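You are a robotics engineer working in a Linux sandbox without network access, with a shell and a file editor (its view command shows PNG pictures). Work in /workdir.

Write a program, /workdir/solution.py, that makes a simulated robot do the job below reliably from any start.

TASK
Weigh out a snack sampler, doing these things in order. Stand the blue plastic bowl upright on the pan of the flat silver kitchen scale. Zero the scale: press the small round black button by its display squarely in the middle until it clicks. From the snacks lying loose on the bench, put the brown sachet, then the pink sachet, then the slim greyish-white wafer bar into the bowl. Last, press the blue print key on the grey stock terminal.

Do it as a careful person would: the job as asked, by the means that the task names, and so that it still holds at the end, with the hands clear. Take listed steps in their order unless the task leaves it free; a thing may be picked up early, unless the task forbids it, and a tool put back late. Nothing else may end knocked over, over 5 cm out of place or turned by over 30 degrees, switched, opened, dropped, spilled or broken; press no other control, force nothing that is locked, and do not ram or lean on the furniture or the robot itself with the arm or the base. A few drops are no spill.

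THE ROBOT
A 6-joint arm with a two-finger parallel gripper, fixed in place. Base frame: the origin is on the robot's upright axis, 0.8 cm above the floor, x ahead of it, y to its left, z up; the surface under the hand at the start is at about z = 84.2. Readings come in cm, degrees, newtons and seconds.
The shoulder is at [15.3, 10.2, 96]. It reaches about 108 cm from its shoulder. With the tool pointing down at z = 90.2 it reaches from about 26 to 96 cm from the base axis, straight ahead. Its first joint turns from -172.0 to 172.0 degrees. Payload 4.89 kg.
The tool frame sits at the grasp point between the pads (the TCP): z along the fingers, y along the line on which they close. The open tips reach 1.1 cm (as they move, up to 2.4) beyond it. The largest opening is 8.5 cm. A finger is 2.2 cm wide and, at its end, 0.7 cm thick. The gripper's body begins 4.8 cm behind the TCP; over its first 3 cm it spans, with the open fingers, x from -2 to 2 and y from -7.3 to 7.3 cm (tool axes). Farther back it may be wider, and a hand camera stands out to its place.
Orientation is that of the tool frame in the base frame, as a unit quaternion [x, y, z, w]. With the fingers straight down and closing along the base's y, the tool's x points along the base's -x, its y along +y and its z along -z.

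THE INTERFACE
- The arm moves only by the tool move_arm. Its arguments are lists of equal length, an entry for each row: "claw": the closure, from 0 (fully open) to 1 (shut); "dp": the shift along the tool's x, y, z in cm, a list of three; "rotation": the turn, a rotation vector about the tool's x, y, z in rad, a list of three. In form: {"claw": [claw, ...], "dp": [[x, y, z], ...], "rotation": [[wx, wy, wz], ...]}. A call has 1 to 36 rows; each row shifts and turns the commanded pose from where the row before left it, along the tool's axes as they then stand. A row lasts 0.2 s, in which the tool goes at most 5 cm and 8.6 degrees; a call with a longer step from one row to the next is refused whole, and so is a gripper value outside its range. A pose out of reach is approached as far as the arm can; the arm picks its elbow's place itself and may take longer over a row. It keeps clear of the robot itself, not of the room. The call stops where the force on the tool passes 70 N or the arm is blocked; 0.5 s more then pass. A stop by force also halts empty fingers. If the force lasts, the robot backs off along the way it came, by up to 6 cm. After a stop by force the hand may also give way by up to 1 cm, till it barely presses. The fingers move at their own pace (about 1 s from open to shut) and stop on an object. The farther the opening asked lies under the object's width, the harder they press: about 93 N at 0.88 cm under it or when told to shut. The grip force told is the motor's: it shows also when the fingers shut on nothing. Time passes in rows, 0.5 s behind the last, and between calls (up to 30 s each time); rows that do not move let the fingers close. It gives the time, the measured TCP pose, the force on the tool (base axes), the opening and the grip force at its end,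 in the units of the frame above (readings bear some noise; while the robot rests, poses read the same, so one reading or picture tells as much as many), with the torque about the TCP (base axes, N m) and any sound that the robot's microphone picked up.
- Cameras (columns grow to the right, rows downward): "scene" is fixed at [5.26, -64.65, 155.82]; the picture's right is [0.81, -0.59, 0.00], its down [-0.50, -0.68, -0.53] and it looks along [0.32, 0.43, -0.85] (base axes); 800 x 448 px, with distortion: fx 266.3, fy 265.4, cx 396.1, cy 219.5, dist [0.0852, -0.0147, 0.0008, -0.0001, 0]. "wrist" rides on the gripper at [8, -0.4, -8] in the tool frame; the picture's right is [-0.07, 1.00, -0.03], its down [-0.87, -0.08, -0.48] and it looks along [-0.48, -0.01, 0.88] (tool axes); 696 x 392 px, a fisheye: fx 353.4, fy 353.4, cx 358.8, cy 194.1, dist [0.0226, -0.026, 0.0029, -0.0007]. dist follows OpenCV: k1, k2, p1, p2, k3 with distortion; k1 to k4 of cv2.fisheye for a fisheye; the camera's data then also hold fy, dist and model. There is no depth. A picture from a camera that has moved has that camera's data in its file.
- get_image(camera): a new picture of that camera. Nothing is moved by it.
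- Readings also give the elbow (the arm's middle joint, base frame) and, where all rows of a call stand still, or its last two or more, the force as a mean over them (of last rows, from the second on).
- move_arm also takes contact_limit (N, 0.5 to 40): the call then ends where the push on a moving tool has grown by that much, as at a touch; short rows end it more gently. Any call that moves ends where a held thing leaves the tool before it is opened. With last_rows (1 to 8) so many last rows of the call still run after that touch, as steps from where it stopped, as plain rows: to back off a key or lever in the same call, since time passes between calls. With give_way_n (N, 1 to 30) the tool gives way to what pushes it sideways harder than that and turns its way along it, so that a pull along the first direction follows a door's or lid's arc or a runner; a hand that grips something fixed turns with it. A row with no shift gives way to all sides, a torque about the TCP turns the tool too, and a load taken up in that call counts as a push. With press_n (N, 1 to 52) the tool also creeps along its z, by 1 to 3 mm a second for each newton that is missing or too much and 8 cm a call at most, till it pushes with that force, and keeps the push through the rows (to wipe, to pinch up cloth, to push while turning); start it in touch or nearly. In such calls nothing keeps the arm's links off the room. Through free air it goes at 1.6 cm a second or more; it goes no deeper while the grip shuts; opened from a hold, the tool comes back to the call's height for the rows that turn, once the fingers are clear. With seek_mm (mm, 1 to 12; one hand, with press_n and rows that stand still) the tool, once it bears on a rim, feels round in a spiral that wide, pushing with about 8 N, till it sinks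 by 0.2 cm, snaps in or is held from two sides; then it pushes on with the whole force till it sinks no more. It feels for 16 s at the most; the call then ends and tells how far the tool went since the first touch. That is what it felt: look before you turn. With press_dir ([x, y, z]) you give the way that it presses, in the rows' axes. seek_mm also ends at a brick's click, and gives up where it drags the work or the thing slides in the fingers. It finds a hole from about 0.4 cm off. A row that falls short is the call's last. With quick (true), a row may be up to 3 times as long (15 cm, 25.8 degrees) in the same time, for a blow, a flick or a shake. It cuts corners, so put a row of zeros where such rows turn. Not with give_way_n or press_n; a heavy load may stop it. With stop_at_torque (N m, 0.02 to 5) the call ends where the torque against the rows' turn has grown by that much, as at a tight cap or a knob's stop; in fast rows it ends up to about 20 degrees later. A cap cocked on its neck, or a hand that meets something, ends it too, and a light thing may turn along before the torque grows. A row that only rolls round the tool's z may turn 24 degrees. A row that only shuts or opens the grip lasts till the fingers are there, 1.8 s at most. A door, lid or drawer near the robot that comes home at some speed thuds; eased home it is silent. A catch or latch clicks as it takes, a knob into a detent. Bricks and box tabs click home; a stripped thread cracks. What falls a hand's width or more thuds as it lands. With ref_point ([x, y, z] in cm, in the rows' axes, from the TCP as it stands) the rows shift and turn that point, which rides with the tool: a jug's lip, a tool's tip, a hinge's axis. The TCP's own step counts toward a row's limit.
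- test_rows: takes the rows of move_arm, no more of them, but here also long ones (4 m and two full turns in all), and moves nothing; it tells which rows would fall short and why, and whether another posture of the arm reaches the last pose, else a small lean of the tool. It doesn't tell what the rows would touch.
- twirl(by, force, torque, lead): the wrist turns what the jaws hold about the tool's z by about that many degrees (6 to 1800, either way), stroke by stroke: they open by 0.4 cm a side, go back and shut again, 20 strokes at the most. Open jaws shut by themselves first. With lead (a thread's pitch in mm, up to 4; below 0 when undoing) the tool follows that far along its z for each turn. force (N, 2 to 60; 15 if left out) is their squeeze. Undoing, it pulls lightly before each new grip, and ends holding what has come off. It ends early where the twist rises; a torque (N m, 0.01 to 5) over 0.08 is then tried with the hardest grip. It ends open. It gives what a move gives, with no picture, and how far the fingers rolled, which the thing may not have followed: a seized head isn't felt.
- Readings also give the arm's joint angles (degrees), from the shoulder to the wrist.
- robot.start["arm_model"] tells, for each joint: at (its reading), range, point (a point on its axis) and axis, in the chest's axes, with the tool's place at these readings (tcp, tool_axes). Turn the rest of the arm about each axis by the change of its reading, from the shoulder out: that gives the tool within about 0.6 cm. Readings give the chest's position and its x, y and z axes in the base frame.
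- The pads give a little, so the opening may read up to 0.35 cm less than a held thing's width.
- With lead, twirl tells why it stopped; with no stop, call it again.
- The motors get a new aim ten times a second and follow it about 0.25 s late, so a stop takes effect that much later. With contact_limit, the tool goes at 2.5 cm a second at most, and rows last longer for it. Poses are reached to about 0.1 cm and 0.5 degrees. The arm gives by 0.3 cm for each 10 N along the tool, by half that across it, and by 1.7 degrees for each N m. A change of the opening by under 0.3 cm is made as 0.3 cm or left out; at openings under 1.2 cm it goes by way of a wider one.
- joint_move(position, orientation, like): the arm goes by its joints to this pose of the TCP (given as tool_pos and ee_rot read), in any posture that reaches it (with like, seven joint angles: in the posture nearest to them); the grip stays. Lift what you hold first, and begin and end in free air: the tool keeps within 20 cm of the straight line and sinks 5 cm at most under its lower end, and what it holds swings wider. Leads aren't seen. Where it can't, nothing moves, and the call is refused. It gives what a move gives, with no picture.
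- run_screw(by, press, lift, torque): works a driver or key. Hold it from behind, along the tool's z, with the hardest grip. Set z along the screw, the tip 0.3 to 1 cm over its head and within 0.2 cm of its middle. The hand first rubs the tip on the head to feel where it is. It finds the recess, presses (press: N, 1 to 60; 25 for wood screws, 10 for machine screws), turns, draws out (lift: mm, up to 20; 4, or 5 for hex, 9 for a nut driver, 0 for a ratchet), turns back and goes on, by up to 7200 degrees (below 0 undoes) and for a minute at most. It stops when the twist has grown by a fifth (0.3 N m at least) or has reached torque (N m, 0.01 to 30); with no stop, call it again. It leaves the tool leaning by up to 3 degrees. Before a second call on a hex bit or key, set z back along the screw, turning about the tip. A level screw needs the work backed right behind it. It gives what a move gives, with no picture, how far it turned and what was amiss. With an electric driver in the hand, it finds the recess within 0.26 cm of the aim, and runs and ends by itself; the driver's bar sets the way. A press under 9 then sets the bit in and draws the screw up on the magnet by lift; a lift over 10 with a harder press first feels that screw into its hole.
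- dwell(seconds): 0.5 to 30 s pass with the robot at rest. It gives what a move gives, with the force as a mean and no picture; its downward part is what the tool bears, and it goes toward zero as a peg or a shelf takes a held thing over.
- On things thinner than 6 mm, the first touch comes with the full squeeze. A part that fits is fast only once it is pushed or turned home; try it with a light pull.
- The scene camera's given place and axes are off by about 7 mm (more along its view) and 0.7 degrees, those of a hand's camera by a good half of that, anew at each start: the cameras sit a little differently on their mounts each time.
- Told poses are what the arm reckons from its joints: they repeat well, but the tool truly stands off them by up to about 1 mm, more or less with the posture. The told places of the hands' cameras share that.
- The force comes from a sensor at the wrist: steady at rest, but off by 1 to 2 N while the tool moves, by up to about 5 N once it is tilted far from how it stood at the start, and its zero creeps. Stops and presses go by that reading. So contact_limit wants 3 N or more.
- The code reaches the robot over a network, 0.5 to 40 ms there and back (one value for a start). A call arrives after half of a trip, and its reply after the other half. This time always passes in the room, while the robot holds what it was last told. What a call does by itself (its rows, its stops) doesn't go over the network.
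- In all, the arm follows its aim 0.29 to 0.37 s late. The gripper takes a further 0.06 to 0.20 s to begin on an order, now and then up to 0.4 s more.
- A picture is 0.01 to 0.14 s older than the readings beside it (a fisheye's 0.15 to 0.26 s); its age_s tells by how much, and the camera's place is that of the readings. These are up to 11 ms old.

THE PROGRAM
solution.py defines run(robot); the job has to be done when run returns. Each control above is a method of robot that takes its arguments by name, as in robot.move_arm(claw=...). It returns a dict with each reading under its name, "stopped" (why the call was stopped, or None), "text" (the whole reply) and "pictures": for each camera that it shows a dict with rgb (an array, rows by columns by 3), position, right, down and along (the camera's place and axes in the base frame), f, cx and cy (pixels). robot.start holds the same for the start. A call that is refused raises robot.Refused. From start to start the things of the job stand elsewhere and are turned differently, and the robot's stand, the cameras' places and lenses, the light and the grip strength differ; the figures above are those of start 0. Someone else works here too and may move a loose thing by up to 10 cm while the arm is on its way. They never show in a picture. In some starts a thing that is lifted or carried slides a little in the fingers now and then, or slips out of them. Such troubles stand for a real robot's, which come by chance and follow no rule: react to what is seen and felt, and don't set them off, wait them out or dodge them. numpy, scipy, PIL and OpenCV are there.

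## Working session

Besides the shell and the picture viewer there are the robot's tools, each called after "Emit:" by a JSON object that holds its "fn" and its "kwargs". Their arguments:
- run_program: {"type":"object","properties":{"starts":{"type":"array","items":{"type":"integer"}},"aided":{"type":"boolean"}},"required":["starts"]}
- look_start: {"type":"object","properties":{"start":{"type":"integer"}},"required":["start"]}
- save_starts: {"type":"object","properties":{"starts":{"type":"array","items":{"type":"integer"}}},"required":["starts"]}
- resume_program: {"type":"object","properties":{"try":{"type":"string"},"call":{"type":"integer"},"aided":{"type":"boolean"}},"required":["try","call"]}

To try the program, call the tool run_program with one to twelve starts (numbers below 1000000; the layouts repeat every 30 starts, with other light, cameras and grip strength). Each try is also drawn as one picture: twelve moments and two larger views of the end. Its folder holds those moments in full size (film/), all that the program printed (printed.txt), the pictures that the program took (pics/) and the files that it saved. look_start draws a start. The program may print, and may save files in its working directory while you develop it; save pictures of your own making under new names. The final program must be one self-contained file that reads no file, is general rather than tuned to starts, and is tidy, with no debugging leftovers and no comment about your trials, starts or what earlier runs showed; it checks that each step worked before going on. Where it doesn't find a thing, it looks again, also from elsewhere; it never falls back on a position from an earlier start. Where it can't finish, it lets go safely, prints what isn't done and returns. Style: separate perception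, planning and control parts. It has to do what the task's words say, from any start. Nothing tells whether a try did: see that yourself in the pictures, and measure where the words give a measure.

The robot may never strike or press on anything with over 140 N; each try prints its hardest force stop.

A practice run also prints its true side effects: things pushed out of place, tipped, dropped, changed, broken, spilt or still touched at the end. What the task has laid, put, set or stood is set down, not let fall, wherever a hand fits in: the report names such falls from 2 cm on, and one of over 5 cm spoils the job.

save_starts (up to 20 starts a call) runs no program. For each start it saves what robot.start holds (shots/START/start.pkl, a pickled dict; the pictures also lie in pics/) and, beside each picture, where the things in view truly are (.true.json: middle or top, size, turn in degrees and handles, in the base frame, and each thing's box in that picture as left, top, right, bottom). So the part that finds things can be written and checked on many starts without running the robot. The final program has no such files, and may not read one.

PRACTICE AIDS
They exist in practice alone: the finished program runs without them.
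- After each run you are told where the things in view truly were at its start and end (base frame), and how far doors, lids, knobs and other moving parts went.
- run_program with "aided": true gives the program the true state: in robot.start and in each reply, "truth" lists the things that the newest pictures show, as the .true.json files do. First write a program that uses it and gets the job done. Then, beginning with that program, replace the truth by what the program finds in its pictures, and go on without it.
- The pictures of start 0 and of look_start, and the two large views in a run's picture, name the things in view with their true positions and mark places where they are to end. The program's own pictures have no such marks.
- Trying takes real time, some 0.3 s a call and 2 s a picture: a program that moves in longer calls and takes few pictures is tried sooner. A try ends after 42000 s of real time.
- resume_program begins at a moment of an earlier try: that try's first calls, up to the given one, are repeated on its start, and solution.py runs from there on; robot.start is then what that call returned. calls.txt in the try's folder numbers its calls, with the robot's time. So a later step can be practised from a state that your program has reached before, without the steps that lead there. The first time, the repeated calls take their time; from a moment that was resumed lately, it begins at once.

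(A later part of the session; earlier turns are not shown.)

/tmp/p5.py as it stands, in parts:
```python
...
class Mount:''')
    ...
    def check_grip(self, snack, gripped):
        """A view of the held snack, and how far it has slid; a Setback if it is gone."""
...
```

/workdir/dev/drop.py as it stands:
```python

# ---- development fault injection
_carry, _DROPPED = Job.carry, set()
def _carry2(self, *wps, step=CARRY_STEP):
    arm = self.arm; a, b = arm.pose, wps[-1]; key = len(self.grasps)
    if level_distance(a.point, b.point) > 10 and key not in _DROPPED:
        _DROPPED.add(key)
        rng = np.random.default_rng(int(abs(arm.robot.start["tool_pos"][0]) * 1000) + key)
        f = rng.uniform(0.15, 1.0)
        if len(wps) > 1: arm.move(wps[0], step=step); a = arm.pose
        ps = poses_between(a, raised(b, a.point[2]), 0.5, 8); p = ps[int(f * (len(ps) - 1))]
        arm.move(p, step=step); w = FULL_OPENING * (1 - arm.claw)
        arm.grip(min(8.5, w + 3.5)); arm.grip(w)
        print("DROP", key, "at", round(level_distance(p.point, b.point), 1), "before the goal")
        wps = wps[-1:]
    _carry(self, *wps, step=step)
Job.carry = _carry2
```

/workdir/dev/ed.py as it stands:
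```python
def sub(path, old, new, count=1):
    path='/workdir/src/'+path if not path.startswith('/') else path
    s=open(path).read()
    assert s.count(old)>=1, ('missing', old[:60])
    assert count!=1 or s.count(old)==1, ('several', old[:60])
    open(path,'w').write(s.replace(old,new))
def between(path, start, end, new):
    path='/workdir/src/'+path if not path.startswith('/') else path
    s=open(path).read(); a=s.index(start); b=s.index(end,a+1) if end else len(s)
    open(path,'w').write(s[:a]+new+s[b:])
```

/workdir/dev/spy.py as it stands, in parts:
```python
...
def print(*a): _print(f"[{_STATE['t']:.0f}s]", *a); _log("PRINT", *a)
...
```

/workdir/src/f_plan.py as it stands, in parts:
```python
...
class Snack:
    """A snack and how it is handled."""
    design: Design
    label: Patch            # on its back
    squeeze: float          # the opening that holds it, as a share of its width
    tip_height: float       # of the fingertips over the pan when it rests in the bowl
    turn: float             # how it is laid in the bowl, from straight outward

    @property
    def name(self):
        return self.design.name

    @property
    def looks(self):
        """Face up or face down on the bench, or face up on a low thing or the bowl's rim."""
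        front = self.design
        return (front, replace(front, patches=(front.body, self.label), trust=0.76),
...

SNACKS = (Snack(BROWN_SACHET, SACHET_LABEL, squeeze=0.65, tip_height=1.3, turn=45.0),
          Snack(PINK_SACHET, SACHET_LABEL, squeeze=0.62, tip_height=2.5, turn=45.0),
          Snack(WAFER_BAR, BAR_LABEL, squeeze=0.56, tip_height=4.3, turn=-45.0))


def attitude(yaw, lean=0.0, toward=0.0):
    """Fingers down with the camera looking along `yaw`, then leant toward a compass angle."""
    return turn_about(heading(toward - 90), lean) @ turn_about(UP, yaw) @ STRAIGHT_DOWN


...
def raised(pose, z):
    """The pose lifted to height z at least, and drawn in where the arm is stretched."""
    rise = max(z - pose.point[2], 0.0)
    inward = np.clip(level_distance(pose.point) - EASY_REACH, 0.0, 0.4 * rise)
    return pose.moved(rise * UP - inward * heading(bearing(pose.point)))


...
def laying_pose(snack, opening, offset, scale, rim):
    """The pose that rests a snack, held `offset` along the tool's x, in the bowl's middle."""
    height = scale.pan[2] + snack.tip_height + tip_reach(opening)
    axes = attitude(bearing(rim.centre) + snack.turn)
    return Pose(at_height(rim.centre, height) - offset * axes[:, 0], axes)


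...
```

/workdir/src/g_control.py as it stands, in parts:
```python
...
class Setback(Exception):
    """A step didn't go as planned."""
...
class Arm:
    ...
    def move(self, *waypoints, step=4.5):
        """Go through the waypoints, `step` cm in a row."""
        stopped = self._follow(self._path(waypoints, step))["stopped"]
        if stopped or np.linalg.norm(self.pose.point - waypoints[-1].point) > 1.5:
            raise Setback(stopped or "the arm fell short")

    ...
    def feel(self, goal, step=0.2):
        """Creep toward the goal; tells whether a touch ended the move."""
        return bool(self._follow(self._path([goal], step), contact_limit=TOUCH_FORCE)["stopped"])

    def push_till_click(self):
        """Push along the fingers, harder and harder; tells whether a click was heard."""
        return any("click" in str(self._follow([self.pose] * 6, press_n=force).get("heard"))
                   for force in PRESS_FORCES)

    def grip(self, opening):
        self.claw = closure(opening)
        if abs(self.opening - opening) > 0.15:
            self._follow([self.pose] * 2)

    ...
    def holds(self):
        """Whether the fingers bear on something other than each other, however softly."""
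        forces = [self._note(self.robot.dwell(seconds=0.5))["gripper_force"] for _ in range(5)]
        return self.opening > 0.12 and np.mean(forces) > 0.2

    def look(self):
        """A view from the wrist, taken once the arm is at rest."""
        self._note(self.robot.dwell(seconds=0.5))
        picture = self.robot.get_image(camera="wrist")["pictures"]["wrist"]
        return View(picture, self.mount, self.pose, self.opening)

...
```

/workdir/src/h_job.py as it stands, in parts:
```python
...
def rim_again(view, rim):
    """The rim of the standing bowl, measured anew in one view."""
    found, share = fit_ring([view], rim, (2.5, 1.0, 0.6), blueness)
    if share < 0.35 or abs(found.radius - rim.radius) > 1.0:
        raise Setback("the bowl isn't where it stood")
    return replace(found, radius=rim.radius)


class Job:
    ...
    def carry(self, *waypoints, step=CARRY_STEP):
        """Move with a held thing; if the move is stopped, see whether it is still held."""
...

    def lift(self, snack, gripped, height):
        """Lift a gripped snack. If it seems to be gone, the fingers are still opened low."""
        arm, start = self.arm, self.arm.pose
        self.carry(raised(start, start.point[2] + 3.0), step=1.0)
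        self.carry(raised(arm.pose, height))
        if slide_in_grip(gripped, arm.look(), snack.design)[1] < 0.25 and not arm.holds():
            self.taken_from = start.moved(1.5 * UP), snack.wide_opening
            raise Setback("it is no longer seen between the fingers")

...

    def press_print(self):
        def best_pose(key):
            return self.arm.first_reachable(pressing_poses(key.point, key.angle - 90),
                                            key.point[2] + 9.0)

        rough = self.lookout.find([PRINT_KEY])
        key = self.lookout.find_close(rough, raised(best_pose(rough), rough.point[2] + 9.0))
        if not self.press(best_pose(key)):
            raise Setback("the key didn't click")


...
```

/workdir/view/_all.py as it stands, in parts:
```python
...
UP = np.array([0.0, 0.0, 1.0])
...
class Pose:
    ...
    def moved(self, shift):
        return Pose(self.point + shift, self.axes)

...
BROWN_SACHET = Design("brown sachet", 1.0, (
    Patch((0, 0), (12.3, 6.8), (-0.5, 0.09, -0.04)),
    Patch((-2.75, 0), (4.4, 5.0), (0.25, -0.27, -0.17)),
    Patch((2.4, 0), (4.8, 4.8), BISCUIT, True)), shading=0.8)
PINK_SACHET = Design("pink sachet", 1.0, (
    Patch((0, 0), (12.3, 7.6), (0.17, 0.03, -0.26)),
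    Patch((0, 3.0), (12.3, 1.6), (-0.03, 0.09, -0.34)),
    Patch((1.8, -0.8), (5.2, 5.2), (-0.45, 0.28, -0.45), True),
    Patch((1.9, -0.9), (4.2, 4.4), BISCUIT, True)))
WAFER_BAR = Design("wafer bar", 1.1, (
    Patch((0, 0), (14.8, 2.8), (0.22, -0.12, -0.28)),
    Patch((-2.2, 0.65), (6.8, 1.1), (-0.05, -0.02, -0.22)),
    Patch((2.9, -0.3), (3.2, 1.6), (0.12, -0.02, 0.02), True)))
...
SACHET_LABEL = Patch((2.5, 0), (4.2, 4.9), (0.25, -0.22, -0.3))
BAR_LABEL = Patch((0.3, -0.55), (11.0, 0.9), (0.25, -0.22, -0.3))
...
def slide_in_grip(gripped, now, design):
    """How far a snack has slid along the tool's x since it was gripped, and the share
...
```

View /workdir/view/a.png

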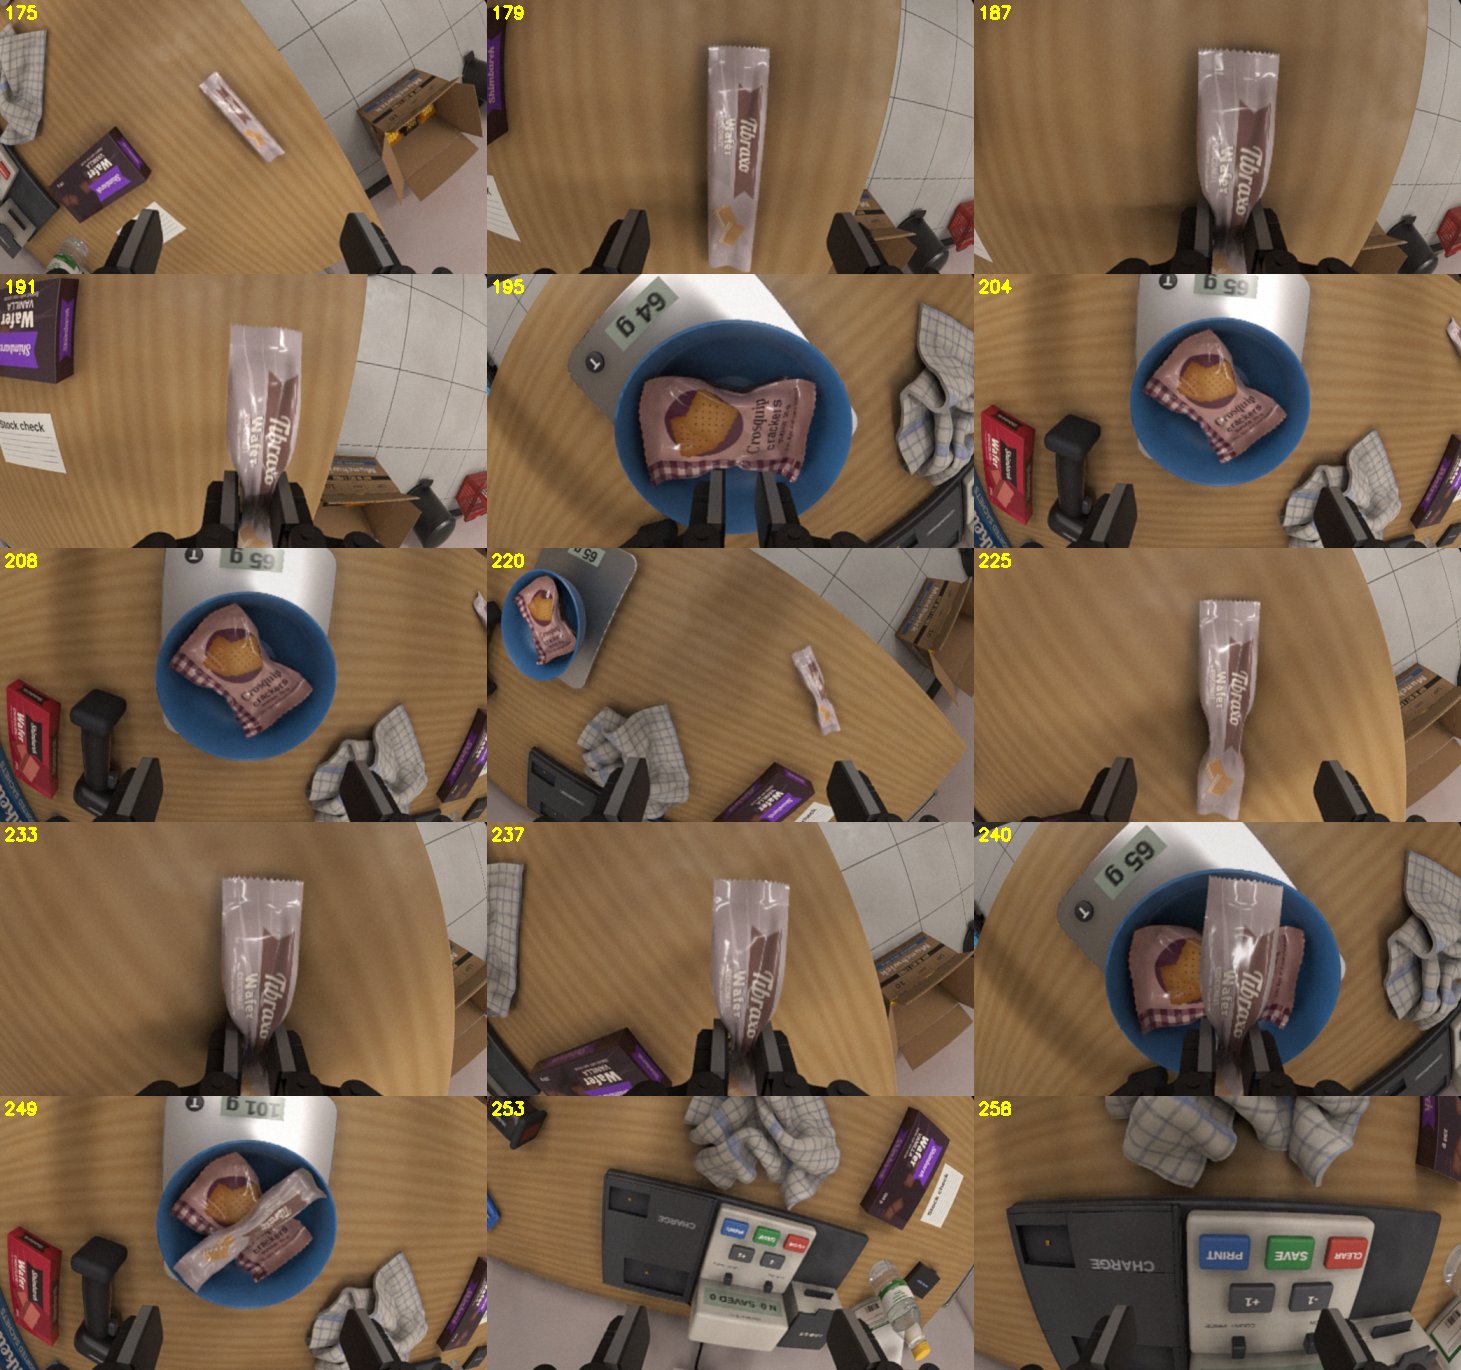

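View /workdir/view/b.png

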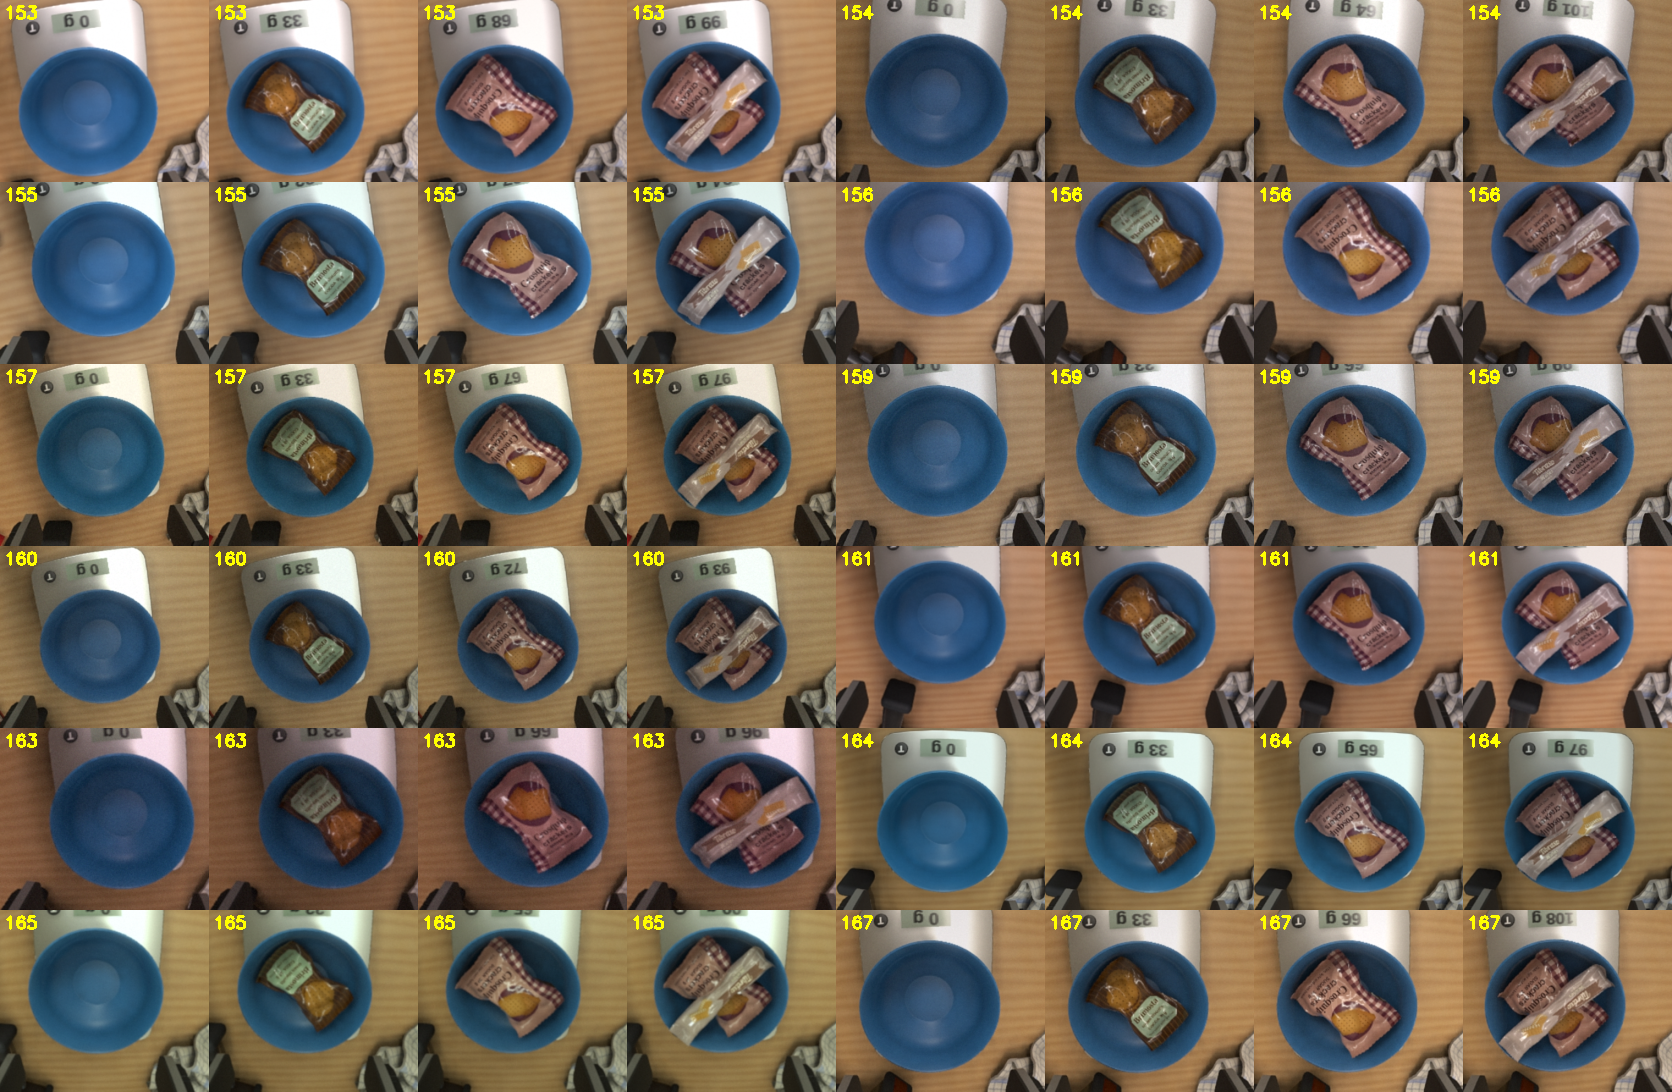

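```bash
cd /workdir/dev && python - <<'EOF'
import glob,re,numpy as np
R={0:[],1:[],2:[]}
for d in sorted(glob.glob('../runs/02[678]_*')):
    rows=[l for l in open(d+'/log.txt') if 'carry<' in l and 'put_in_bowl' in l]
    v=np.array([[float(x) for x in re.search(r' w ([\d.]+) ([\d.-]+)',l).groups()] for l in rows]).reshape(-1,2)
    out=[]
    for lo,hi in((4.0,4.55),(4.56,5),(1,2)):
        m=v[(v[:,0]>lo)&(v[:,0]<hi)]; out.append(f'{m[:,1].mean():.1f}' if len(m) else '-')
    print(d.split('start')[-1],'/'.join(out),end='  ')
EOF
cat ../runs/029_start154/pics/195_wrist.json; grep -n "PRINT\|slide_in\|holds\|pinch\|carry" ../runs/026_start121/log.txt | tail -22 | cut -c1-170
```

```text
120 0.7/0.8/0.6  121 0.9/-/0.3  122 0.9/0.9/0.9  123 0.6/0.8/0.8  124 0.7/0.8/0.7  125 0.8/0.7/0.6  126 0.4/0.6/0.9  127 0.7/0.8/0.5  129 -/-/-  130 0.8/0.8/0.3  145 0.4/0.7/0.7  146 0.5/1.0/0.8  129 0.9/0.9/0.4  131 0.7/1.0/0.4  133 0.7/0.8/0.6  134 0.8/-/0.5  135 0.8/0.7/0.5  136 0.9/0.9/0.6  137 0.8/0.8/0.4  138 0.8/0.7/0.7  139 0.8/0.7/0.7  147 0.8/0.6/0.7  148 0.7/0.9/0.8  149 0.7/0.9/0.4  128 0.5/-/0.8  132 0.8/0.8/0.4  136 0.7/-/0.6  140 0.7/0.9/0.5  141 0.6/0.8/0.8  142 0.8/0.9/0.7  143 0.8/0.6/0.6  144 0.6/0.6/0.7  147 0.6/0.8/0.9  150 0.8/0.9/0.5  151 0.8/0.8/0.6  152 0.5/0.8/0.5  {"position": [38.5, -28.99, 106.47], "right": [0.9981, 0.0614, -0.0061], "down": [0.0591, -0.9229, 0.3803], "along": [0.0177, -0.3799, -0.9249], "f": 389.9, "cx": 339.5, "cy": 200.9, "fy": 389.9, "dist": [-0.026, -0.0268, 0.0026, -0.001], "model": "fisheye", "age_s": 0.217}70: 197.4 #38  move<carry<lay_in_bowl<put_in_bowl [80.57 24.79 98.23] F [0.2, -0.7, -1.0] w 4.56 0.1   
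71: 198.4 #39  slide_in_grip pink sachet ([-0.  0.  0.], 0.914)
72: 204.3 #39  move<carry<lay_in_bowl<put_in_bowl [ 42.57 -37.21  98.11] F [-0.1, -0.1, -0.5] w 4.56 0.4   
73: 205.3 #40  slide_in_grip pink sachet ([-0.   0.   0.5], 0.836)
75: 206.4 #40  move<carry<lay_in_bowl<put_in_bowl [ 42.6  -37.22  96.22] F [0.1, -0.3, -0.9] w 4.56 0.3   
87: 241.1 #43  pinch<take<put_in_bowl [58.9   2.46 86.75] F [0.5, -0.3, -0.7] w 1.6 0.1  stopped in row 10: the held thing left t 
88: 242.0 #43  pinch<take<put_in_bowl [58.9   2.46 86.75] F [0.3, -0.3, -1.0] w 1.6 0.1   
89: 244.5 #44  move<carry<lay_in_bowl<put_in_bowl [58.92  2.47 89.76] F [0.4, -0.7, -1.3] w 1.6 0.1   
90: 245.8 #44  move<carry<lay_in_bowl<put_in_bowl [58.87  2.47 98.22] F [0.2, -0.7, -0.7] w 1.6 0.0   
91: 246.8 #45  slide_in_grip wafer bar ([1.5  0.25 1.5 ], 0.586)
92: 250.7 #45  move<carry<lay_in_bowl<put_in_bowl [ 42.5  -37.22  98.17] F [0.3, 0.1, -0.9] w 1.6 0.2   
93: 251.7 #46  slide_in_grip wafer bar ([-1.2   0.25  0.  ], 0.036)
94: 256.9 #46  holds False 0.0
95: 256.9 #46  PRINT Setback while trying to put the wafer bar into the bowl: it is no longer between the fingers
120: 293.0 #52  pinch<take<put_in_bowl [58.75  2.83 86.76] F [0.4, -0.5, -0.6] w 1.24 0.8   
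121: 295.6 #53  move<carry<lay_in_bowl<put_in_bowl [58.73  2.82 89.81] F [1.2, -0.5, -1.1] w 1.24 0.5   
122: 296.9 #53  move<carry<lay_in_bowl<put_in_bowl [58.7   2.84 98.22] F [0.2, -0.4, -1.4] w 1.24 0.1   
123: 297.9 #54  slide_in_grip wafer bar ([-0.3  0.   1. ], 0.961)
124: 301.7 #54  move<carry<lay_in_bowl<put_in_bowl [ 42.63 -37.25  98.23] F [0.9, -0.5, -1.2] w 1.24 0.1   
125: 302.7 #55  slide_in_grip wafer bar ([-0.3  0.   1. ], 0.870)
127: 303.7 #55  move<carry<lay_in_bowl<put_in_bowl [ 42.56 -37.12  96.24] F [0.6, -0.3, -0.9] w 1.24 1.0   
141: 335.6 #58  PRINT All steps are done.
```

```bash
cd /workdir && ls runs | head -60 | tr '\n' ' '; for d in runs/00[1-9]_* runs/01[0-2]_*; do grep -l -i "bar" $d/solution.py >/dev/null && echo "$d $(wc -l < $d/solution.py) $(wc -l < $d/printed.txt)"; done | head -40; grep -h "Snack(WAFER_BAR" runs/*/solution.py | uniq -c
```

```text
003_start39 004_start0 005_start4 006_start4 007_start60 007_start61 007_start62 007_start63 007_start65 007_start66 007_start67 007_start68 007_start69 007_start70 007_start71 007_start72 008_start3 009_start0 009_start4 009_start61 010_start0 010_start61 011_start101 011_start102 011_start119 011_start92 011_start95 011_start98 012_start101 013_start101 014_start101 014_start119 014_start98 015_start101 015_start103 015_start104 015_start105 015_start119 015_start98 016_start106 016_start107 016_start108 016_start109 016_start110 016_start111 016_start112 016_start113 017_start105 018_start105 019_start107 019_start110 019_start113 020_start110 020_start113 021_start114 021_start115 021_start116 021_start117 022_start114 023_start0 runs/004_start0 60 37
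runs/005_start4 81 113
runs/006_start4 57 60
runs/007_start60 68 1
runs/007_start61 68 1
runs/007_start62 68 1
runs/007_start63 68 1
runs/007_start65 68 1
runs/007_start66 68 1
runs/007_start67 68 1
runs/007_start68 68 1
runs/007_start69 68 1
runs/007_start70 68 1
runs/007_start71 68 1
runs/007_start72 68 1
runs/009_start0 1278 3
runs/009_start4 1278 2
runs/009_start61 1278 6
runs/010_start0 1295 1
runs/010_start61 1295 3
runs/011_start101 1314 6
runs/011_start102 1314 2
runs/011_start119 1314 6
runs/011_start92 1314 3
runs/011_start95 1314 1
runs/011_start98 1314 3
     11           Snack(WAFER_BAR, 0.58, 3.9, -45.0))
     14           Snack(WAFER_BAR, 0.56, 3.9, -45.0))
     67           Snack(WAFER_BAR, BAR_LABEL, squeeze=0.56, tip_height=4.3, turn=-45.0))grep: runs/003_start39/solution.py: No such file or directory
```

```bash
cd /workdir && sed -n 30,81p runs/005_start4/solution.py | cut -c1-170; cut -c1-120 runs/005_start4/printed.txt | tail -52; echo ------; sed -n 30,57p runs/006_start4/solution.py | cut -c1-170; cut -c1-120 runs/006_start4/printed.txt
```

```text
        c=1-w/8.5
        cl=list(np.linspace(s.claw,c,n+1)[1:]); s.claw=c
        return s.note(s.r.move_arm(claw=cl,dp=[[0,0,0]]*n,rotation=[[0,0,0]]*n))
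    def look(s,cam='wrist',tag=''):
        r=s.note(s.r.get_image(camera=cam)); s.shots.append(dict(tag=tag,cam=cam,pic=r['pictures'][cam],p=s.p,R=s.R,w=s.last['grip_width'],truth=dict(s.truth))); return r
    def show(s,tag):
        r=s.last; print(tag,'t',r['time'],s.p,'F',r['wrist_force'],'T',r['wrist_torque'],'w',r['grip_width'],r['gripper_force'],r['stopped'] or '',r.get('sound',''))
    def save(s): pickle.dump(s.shots,open('shots.pkl','wb'))
def tr(a,*names):
    a.look()
    for n in names:
        t=a.truth[n]; print('   ',n,t['centre'],t.get('yaw'),t.get('tilt'),t.get('foot_top_z'),t.get('size'))
def near_yaw(y,ref,p=180): return ref+wrap(y-ref,p)
def run(robot):
    a=Arm(robot); T=a.truth
    z0=T['plastic bowl']['foot_top_z'][0]
    c=np.array(T['plastic bowl']['centre']); c[2]=z0
    pan=np.array(T['kitchen scale pan']['top']); btn=np.array(T['kitchen scale tare button']['handles'][0])
    yaw=-40; out=unit(yaw+90); R=attitude(yaw,0,20)
    print('z',R[:,2],out)
    off=out*7.2+[0,0,5.9]
    a.grip(4.0)
    a.go(c+off+[0,0,12],R); a.go(c+off-5*R[:,2],R); a.go(c+off,R,contact_limit=5); a.show('at rim')
    for w in (2,1.2,0.8,0.5,0.2):
        a.grip(w); a.show(f'grip {w}')
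    tr(a,'plastic bowl')
    a.go(c+off+[0,0,8],step=2); a.show('lift'); tr(a,'plastic bowl')
    a.go(pan+off+[0,0,6],step=3); a.go(pan+off+[0,0,1.5],step=2); tr(a,'plastic bowl')
    r=a.go(pan+off-[0,0,1],step=0.2,contact_limit=3); a.show('down'); print(r['text'])
    a.grip(4); tr(a,'plastic bowl')
    a.go(a.p-5*R[:,2]); a.go(a.p+[0,0,5]); 
    d=pan-btn; yaw=np.degrees(np.arctan2(d[1],d[0]))
    a.grip(0.0); a.go(btn+[0,0,14],attitude(yaw)); a.go(btn+[0,0,3.4]); a.show('over'); a.look()
    r=a.go(btn+[0,0,1.4],step=0.15,contact_limit=10); a.show('press'); print(r['text'])
    a.go(btn+[0,0,14]); a.show('up'); a.grip(8.5); a.look()
    for n in ('cocoa biscuit sachet','sugar cracker sachet','coconut wafer bar'):
        t=T[n]; c=np.array(t['centre']); c[2]=z0; az=np.degrees(np.arctan2(c[1],c[0])); w=t['size'][0]
        yaw=near_yaw(t['yaw']+90,az); R=attitude(yaw)
        a.grip(min(8.5,w+2)); a.go(c+[0,0,16],R); tr(a,n)
        a.go(c+[0,0,5]); a.go(c+[0,0,reach(w-0.5)+0.2],contact_limit=5); a.show('at '+n)
        for k in range(8):
            a.grip(w+0.2-0.31*k); a.show(f'grip {w+0.2-0.31*k:.2f}')
            if a.last['gripper_force']>5: break
        a.go(c+[0,0,18],step=3); a.show('lift'); tr(a,n)
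        a.go(pan+[0,0,16],attitude(-45)); a.go(pan+[0,0,11]); 
        a.go(pan+[0,0,2],step=0.3,contact_limit=3); a.show('down'); tr(a,n,'plastic bowl')
        a.grip(min(8.5,w+1)); a.show('open'); a.go(pan+[0,0,17],step=2); tr(a,n,'plastic bowl')
    k=np.array(T['print key']['centre'])
    a.grip(0.0); a.go(k+[0,0,14],attitude(-42)); a.go(k+[0,0,4]); a.look()
    r=a.go(k+[0,0,1.4],step=0.15,contact_limit=10); a.show('press'); print(r['text'])
    a.go(k+[0,0,14]); a.show('up'); a.grip(8.5); a.look()
    a.save()
    sugar cracker sachet [85.3, 11.1, 85.3] 166.0 0 [84.5, 86.2] [7.6, 12.3, 1.7]
at sugar cracker sachet t 78.3 [85.27 11.09 86.27] F [0.8, 0.2, 0.9] T [-0.03, 0.13, 0.0] w 8.48 0.0  
grip 7.80 t 79.6 [85.27 11.09 86.28] F [0.7, 0.0, 0.9] T [0.0, 0.12, 0.0] w 7.81 0.0  
grip 7.49 t 81.0 [85.27 11.09 86.28] F [0.7, 0.3, 1.0] T [-0.04, 0.12, 0.01] w 7.48 0.0  
grip 7.18 t 82.4 [85.27 11.09 86.28] F [0.7, 0.3, 1.3] T [-0.04, 0.1, 0.0] w 7.2 0.2  
grip 6.87 t 88.0 [85.27 11.09 86.29] F [0.8, 0.2, 1.1] T [-0.03, 0.13, 0.0] w 6.72 0.0  
grip 6.56 t 89.6 [85.3  11.14 86.24] F [1.0, 0.3, 0.7] T [-0.05, 0.16, 0.0] w 6.64 0.2  
grip 6.25 t 90.6 [85.27 11.15 86.35] F [-0.2, 0.3, 3.5] T [-0.06, 0.13, 0.0] w 6.16 0.7  
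grip 5.94 t 91.6 [85.29 11.15 86.42] F [0.7, 0.1, 4.5] T [-0.04, 0.19, -0.01] w 5.88 0.5  
grip 5.63 t 92.6 [85.28 11.15 86.47] F [0.2, 0.1, 5.9] T [-0.03, 0.19, -0.02] w 5.6 1.8  
lift t 94.4 [ 85.35  10.99 102.25] F [1.1, 0.3, 0.0] T [-0.06, 0.18, -0.01] w 5.57 1.2  
    sugar cracker sachet [85.3, 11.0, 101.1] None None None None
down t 105.5 [ 38.74 -37.54  89.32] F [1.0, 0.5, 1.7] T [-0.08, 0.19, -0.01] w 5.57 1.0 stopped in row 29: the force on 
    sugar cracker sachet [38.9, -37.5, 89.5] None None None None
    plastic bowl [38.9, -37.8, 89.3] -70.0 0 [86.3, 92.4] [15.0, 14.6, 6.1]
open t 106.9 [ 38.74 -37.54  89.33] F [1.1, 0.1, 1.0] T [-0.02, 0.18, -0.01] w 8.51 0.0  
    sugar cracker sachet [38.8, -37.6, 89.6] None None None None
    plastic bowl [38.9, -37.8, 89.3] -70.0 0 [86.3, 92.4] [15.0, 14.6, 6.1]
    coconut wafer bar [67.9, 6.9, 85.4] -42.0 0 [84.5, 86.3] [2.8, 14.8, 1.8]
at coconut wafer bar t 116.3 [67.89  6.96 87.1 ] F [1.4, 0.0, 0.1] T [-0.01, 0.2, 0.01] w 4.84 0.1  
grip 3.00 t 117.5 [67.89  6.97 87.1 ] F [1.4, 0.0, 0.1] T [-0.01, 0.21, 0.01] w 3.05 0.1  
grip 2.69 t 118.9 [67.89  6.97 87.1 ] F [1.2, 0.1, 0.0] T [-0.02, 0.17, 0.01] w 2.72 0.2  
grip 2.38 t 124.5 [67.89  6.97 87.1 ] F [1.5, 0.0, 0.1] T [-0.01, 0.21, 0.01] w 2.24 0.5  
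grip 2.07 t 125.5 [67.89  6.97 87.1 ] F [1.4, -0.1, 0.0] T [0.01, 0.21, 0.01] w 1.96 0.6  
grip 1.76 t 126.7 [67.89  6.97 87.11] F [1.5, 0.1, 0.0] T [-0.02, 0.24, 0.01] w 1.68 0.9  
grip 1.45 t 127.9 [67.89  6.97 87.11] F [1.5, 0.2, 0.1] T [-0.02, 0.23, 0.01] w 1.4 0.6  
grip 1.14 t 128.9 [67.89  6.97 87.12] F [1.5, -0.1, 0.2] T [-0.01, 0.21, 0.01] w 1.01 0.8  
grip 0.83 t 129.9 [67.89  6.96 87.12] F [1.6, -0.1, 0.0] T [-0.01, 0.24, 0.01] w 0.31 8.4  
lift t 131.6 [ 67.84   6.89 102.61] F [0.6, -0.1, 0.4] T [0.02, 0.1, -0.04] w 0.81 0.1 stopped in row 6: the held thing 
    coconut wafer bar [67.7, 7.7, 85.2] None None None None
down t 140.8 [ 38.77 -37.54  91.23] F [1.1, 0.5, 1.3] T [-0.1, 0.16, 0.0] w 0.81 0.0 stopped in row 23: the force on the
    coconut wafer bar [67.7, 7.7, 85.2] None None None None
    plastic bowl [38.9, -37.8, 89.3] -70.0 0 [86.3, 92.4] [15.0, 14.6, 6.1]
open t 142.2 [ 38.77 -37.53  91.23] F [0.9, 0.5, 1.0] T [-0.1, 0.14, 0.0] w 3.81 0.1  
    coconut wafer bar [67.7, 7.7, 85.2] None None None None
    plastic bowl [38.1, -38.4, 89.3] -63.0 0 [86.3, 92.4] [15.0, 14.6, 6.1]
press t 153.7 [ 75.34 -45.48  91.35] F [0.6, -0.5, 3.1] T [-0.01, 0.04, -0.02] w 0.0 49.7 stopped in row 17: the force o
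time: 153.7
tool_pos: [75.34, -45.48, 91.35]
ee_rot: [0.359, 0.933, -0.002, 0.0]
wrist_force: [0.6, -0.5, 3.1]
wrist_torque: [-0.01, 0.04, -0.02]
grip_width: 0.0
gripper_force: 49.7
joint angles: [-42.5, 51.5, 0.0, 48.7, 100.3, 90.2, -0.4]
elbow: [30.98, -21.9, 122.49]
joints allow a turn about the tool's z of: [170.0, -170.0]
chest position: [0.0, -0.01, 96.0]
chest axes: [[1.0, 0.0, 0.0001], [0.0, 1.0, 0.0], [-0.0001, 0.0, 1.0]]
heard: click
stopped in row 17: the force on the tool changed by as much as was asked; the commanded pose now lies on the row's line,
up t 154.9 [ 75.34 -45.47 102.75] F [1.0, 0.8, -0.2] T [-0.13, 0.15, -0.02] w 0.0 48.1  
------
        c=1-w/8.5
        cl=list(np.linspace(s.claw,c,n+1)[1:]); s.claw=c
        return s.note(s.r.move_arm(claw=cl,dp=[[0,0,0]]*n,rotation=[[0,0,0]]*n))
    def look(s,cam='wrist',tag=''):
        r=s.note(s.r.get_image(camera=cam)); s.shots.append(dict(tag=tag,cam=cam,pic=r['pictures'][cam],p=s.p,R=s.R,w=s.last['grip_width'],truth=dict(s.truth))); return r
    def show(s,tag):
        r=s.last; print(tag,'t',r['time'],s.p,'F',r['wrist_force'],'T',r['wrist_torque'],'w',r['grip_width'],r['gripper_force'],r['stopped'] or '',r.get('sound',''))
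    def save(s): pickle.dump(s.shots,open('shots.pkl','wb'))
def rel(a,n,tag):
    t=a.truth[n]; print('   ',tag,'rel',a.R.T@(np.array(t['centre'])-a.p),'w',a.last['grip_width'],a.last['gripper_force'],'mF',a.last.get('mean force'),'t',a.last['time'
def near_yaw(y,ref,p=180): return ref+wrap(y-ref,p)
def run(robot):
    a=Arm(robot); T=a.truth
    z0=T['plastic bowl']['foot_top_z'][0]
    for n,ws in (('coconut wafer bar',(2.3,2.0,1.7,1.4)),('cocoa biscuit sachet',(6.0,5.6,5.2)),('sugar cracker sachet',(6.6,6.2,5.8))):
        t=T[n]; c=np.array(t['centre']); c[2]=z0; az=np.degrees(np.arctan2(c[1],c[0])); w0=t['size'][0]
        yaw=near_yaw(t['yaw']+90,az); R=attitude(yaw)
        a.grip(min(8.5,w0+2)); a.go(c+[0,0,16],R); a.go(c+[0,0,8]); a.look()
        for w in ws:
            t0=time.time()
            c=np.array(T[n]['centre']); c[2]=z0
            a.go(c+[0,0,4]); a.go(c+[0,0,reach(w)+0.15],step=1); a.note(robot.dwell(seconds=2)); rel(a,n,f'{n} {w} at')
            a.grip(w); rel(a,n,'shut')
            a.go(a.p+[0,0,3],step=1); rel(a,n,'lift'); a.note(robot.dwell(seconds=2)); rel(a,n,'dwell')
            p=a.p.copy(); a.go(p-unit(az)*9); a.go(p); a.note(robot.dwell(seconds=5)); rel(a,n,'moved')
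            a.go(c+[0,0,reach(w)+0.25],step=1); a.grip(min(8.5,w0+2)); a.go(c+[0,0,8]); a.look(); print(time.time()-t0)
        a.go(c+[0,0,16])
    a.save()
    coconut wafer bar 2.3 at rel [-0.02 -0.01  1.68] w 4.84 0.1 mF [0.95, 0.45, 0.3] t 10.9 
    shut rel [0.04 0.07 1.87] w 2.27 0.0 mF [0.97, 0.45, 0.3] t 13.1 
    lift rel [0.04 0.09 4.92] w 2.27 0.0 mF None t 14.3 
    dwell rel [0.03 0.07 4.89] w 2.27 0.0 mF [0.56, 0.64, 0.28] t 16.8 
    moved rel [0.01 0.07 4.9 ] w 2.27 0.0 mF [-0.21, 0.04, 0.68] t 24.3 
34.9206657409668
    coconut wafer bar 2.0 at rel [-0.02 -0.02  1.97] w 4.87 0.0 mF [0.02, 0.54, 0.96] t 32.2 
    shut rel [-0.02 -0.02  1.97] w 1.96 0.2 mF [0.06, 0.52, 1.0] t 33.6 
    lift rel [-0.03 -0.04  2.67] w 1.96 0.4 mF None t 34.8 
    dwell rel [-0.03 -0.05  2.64] w 1.96 1.0 mF [0.48, 0.0, -0.01] t 37.3 
    moved rel [ 0.06 -0.01  2.67] w 1.96 0.5 mF [0.46, -0.37, 0.01] t 45.0 
47.917855739593506
    coconut wafer bar 1.7 at rel [0.01 0.07 1.97] w 4.76 0.0 mF [0.7, 0.96, 0.92] t 52.8 
    shut rel [0.01 0.07 1.98] w 1.68 0.7 mF [0.68, 0.98, 0.98] t 54.2 
    lift rel [-0.01 -0.07  2.55] w 1.68 0.2 mF None t 55.4 
    dwell rel [-0.01 -0.07  2.53] w 1.68 0.3 mF [0.92, 0.41, 0.31] t 57.9 
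    moved rel [-0.05 -0.05  2.52] w 1.68 0.0 mF [0.8, -0.06, -0.16] t 65.4 
46.856051206588745
    coconut wafer bar 1.4 at rel [ 0.06 -0.04  1.93] w 4.79 0.1 mF [0.89, -0.41, 0.53] t 73.4 
    shut rel [-0.   -0.12  1.93] w 1.4 1.2 mF [0.85, -0.41, 0.6] t 74.8 
    lift rel [-0.02 -0.1   2.48] w 1.4 0.9 mF None t 76.0 
    dwell rel [-0.02 -0.11  2.46] w 1.4 0.3 mF [0.67, 0.11, -0.05] t 78.5 
    moved rel [ 0.03 -0.05  2.53] w 1.4 0.7 mF [-0.14, 1.14, 0.58] t 86.2 
44.809348583221436
    cocoa biscuit sachet 6.0 at rel [ 0.04 -0.02  1.21] w 8.48 0.0 mF [0.94, 0.11, 0.63] t 102.5 
    shut rel [ 0.04 -0.02  1.42] w 5.99 0.4 mF [0.93, 0.09, 0.77] t 103.8 
    lift rel [0.07 0.05 2.09] w 5.99 0.5 mF None t 105.0 
    dwell rel [0.08 0.06 2.18] w 5.99 0.2 mF [0.41, -0.28, -0.08] t 107.5 
    moved rel [-0.01  0.05  2.18] w 5.99 0.6 mF [0.79, 0.9, 0.73] t 115.2 
32.37012696266174
    cocoa biscuit sachet 5.6 at rel [-0.03 -0.04  1.57] w 8.51 0.2 mF [0.37, 0.04, 0.36] t 122.9 
    shut rel [-0.03 -0.04  1.57] w 5.6 0.7 mF [0.35, 0.05, 0.47] t 124.3 
    lift rel [0.02 0.08 2.35] w 5.6 0.2 mF None t 125.5 
    dwell rel [0.02 0.08 2.33] w 5.6 0.8 mF [0.74, -0.17, -0.21] t 128.1 
    moved rel [0.07 0.02 2.34] w 5.6 0.4 mF [0.69, 0.27, -0.13] t 135.8 
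40.41957974433899
    cocoa biscuit sachet 5.2 at rel [ 0.03 -0.09  1.66] w 8.51 0.1 mF [0.91, 0.29, 0.75] t 143.5 
    shut rel [ 0.03 -0.09  1.66] w 5.24 1.1 mF [0.94, 0.26, 0.84] t 144.9 
    lift rel [0.07 0.   2.33] w 5.24 1.0 mF None t 146.1 
    dwell rel [0.07 0.   2.31] w 5.24 0.3 mF [0.62, 0.01, 0.18] t 148.6 
    moved rel [0.   0.01 2.29] w 5.24 0.2 mF [0.65, 0.33, 0.88] t 156.2 
41.47233819961548
    sugar cracker sachet 6.6 at rel [-0.01  0.    1.08] w 8.51 0.1 mF [0.29, -0.01, 1.22] t 174.1 
    shut rel [-0.01  0.02  1.29] w 6.64 0.2 mF [0.59, -0.17, 1.46] t 176.1 
    lift rel [-0.04 -0.01  4.26] w 6.64 0.1 mF None t 177.3 
    dwell rel [-0.04 -0.01  4.29] w 6.64 0.1 mF [0.39, -0.39, 0.33] t 179.8 
    moved rel [-0.04 -0.08  4.2 ] w 6.64 0.0 mF [0.78, 0.09, 0.36] t 187.7 
32.63210082054138
    sugar cracker sachet 6.2 at rel [-0.05 -0.01  1.33] w 8.51 0.0 mF [1.08, -0.34, 1.03] t 195.8 
    shut rel [-0.05 -0.01  1.35] w 6.24 1.0 mF [1.07, -0.38, 1.48] t 201.4 
    lift rel [-0.02 -0.    2.35] w 6.24 0.6 mF None t 202.6 
    dwell rel [-0.01  0.01  2.34] w 6.24 0.2 mF [0.31, -0.16, 0.05] t 205.1 
    moved rel [-0.08 -0.04  2.36] w 6.24 0.2 mF [0.32, 0.48, 0.61] t 213.0 
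55.51642847061157
    sugar cracker sachet 5.8 at rel [-0.01 -0.04  1.5 ] w 8.51 0.0 mF [1.05, 0.12, 0.81] t 220.8 
    shut rel [-0.01 -0.04  1.5 ] w 5.85 0.6 mF [1.05, 0.12, 0.95] t 226.4 
    lift rel [-0.   -0.03  2.18] w 5.85 0.1 mF None t 227.6 
    dwell rel [-0.   -0.02  2.25] w 5.85 0.8 mF [0.73, 0.63, 0.13] t 230.1 
    moved rel [ 0.   -0.    2.31] w 5.85 0.8 mF [-0.17, 0.16, 0.06] t 237.8 
44.35704851150513
```

```bash
cd /workdir/dev && grep -n "def lift\|def check_grip\|held_likeness" ../src/*.py; cat > /tmp/e4.py <<'EOF'
from ed import *
between('h_job.py', '    def lift(self, snack, gripped, height):', '    def press_print(self):', '''    def check_grip(self, snack, gripped):
        """A view of the held snack, and how far it has slid.

        A snack that seems to be gone may yet be held, so the fingers still open low."""
        view = self.arm.look()
        slide, likeness = slide_in_grip(gripped, view, snack.design)
        if likeness > snack.held_likeness:
            return view, slide if abs(slide) > 0.7 else 0.0
        if self.arm.holds():
            return view, 0.0
        pose, opening = self.taken_from
        self.taken_from = pose.moved(1.5 * UP), opening
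        raise Setback("it is no longer seen or felt between the fingers")

    def lay_in_bowl(self, snack, gripped, offset):
        arm, origin = self.arm, self.arm.pose.point
        height = max(self.rim.centre[2] + 6.0, origin[2] + 4.0)
        self.carry(raised(arm.pose, origin[2] + 3.0), step=1.0)
        self.carry(raised(arm.pose, height))
        self.check_grip(snack, gripped)
        self.last_seen[snack.name] = list(np.linspace(self.rim.centre, origin, 5))
        self.carry(raised(laying_pose(snack, arm.opening, offset, self.scale, self.rim), height))
        view, slide = self.check_grip(snack, gripped)
        self.rim = rim_again(view, self.rim)
        rest = laying_pose(snack, arm.opening, offset + slide, self.scale, self.rim)
        self.carry(raised(rest, self.rim.centre[2] + 4.0))
        arm.feel(rest, step=0.4)
        arm.grip(snack.width + 0.3)
        self.taken_from = None
        arm.move(raised(arm.pose, height), step=1.0)

''')
sub('f_plan.py', '''    turn: float             # how it is laid in the bowl, from straight outward
''', '''    turn: float             # how it is laid in the bowl, from straight outward
    held_likeness: float    # how much of its look it keeps, for all its gloss, while carried
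''')
between('f_plan.py', 'SNACKS = (', '\n\ndef attitude', '''SNACKS = (
    Snack(BROWN_SACHET, SACHET_LABEL, squeeze=0.65, tip_height=1.3, turn=45.0, held_likeness=0.22),
    Snack(PINK_SACHET, SACHET_LABEL, squeeze=0.62, tip_height=2.5, turn=45.0, held_likeness=0.36),
    Snack(WAFER_BAR, BAR_LABEL, squeeze=0.56, tip_height=4.3, turn=-45.0, held_likeness=0.6))
''')
sub('g_control.py', '[self.pose] * 6, press_n', '[self.pose] * 8, press_n')
EOF
PYTHONPATH=. python /tmp/e4.py && cd .. && awk 'length>100{print FILENAME": "FNR": "length}' src/*.py; ./build.sh dev/spy.py dev/drop.py
```

```text
../src/h_job.py:376:    def lift(self, snack, gripped, height):
1435 solution.py
```

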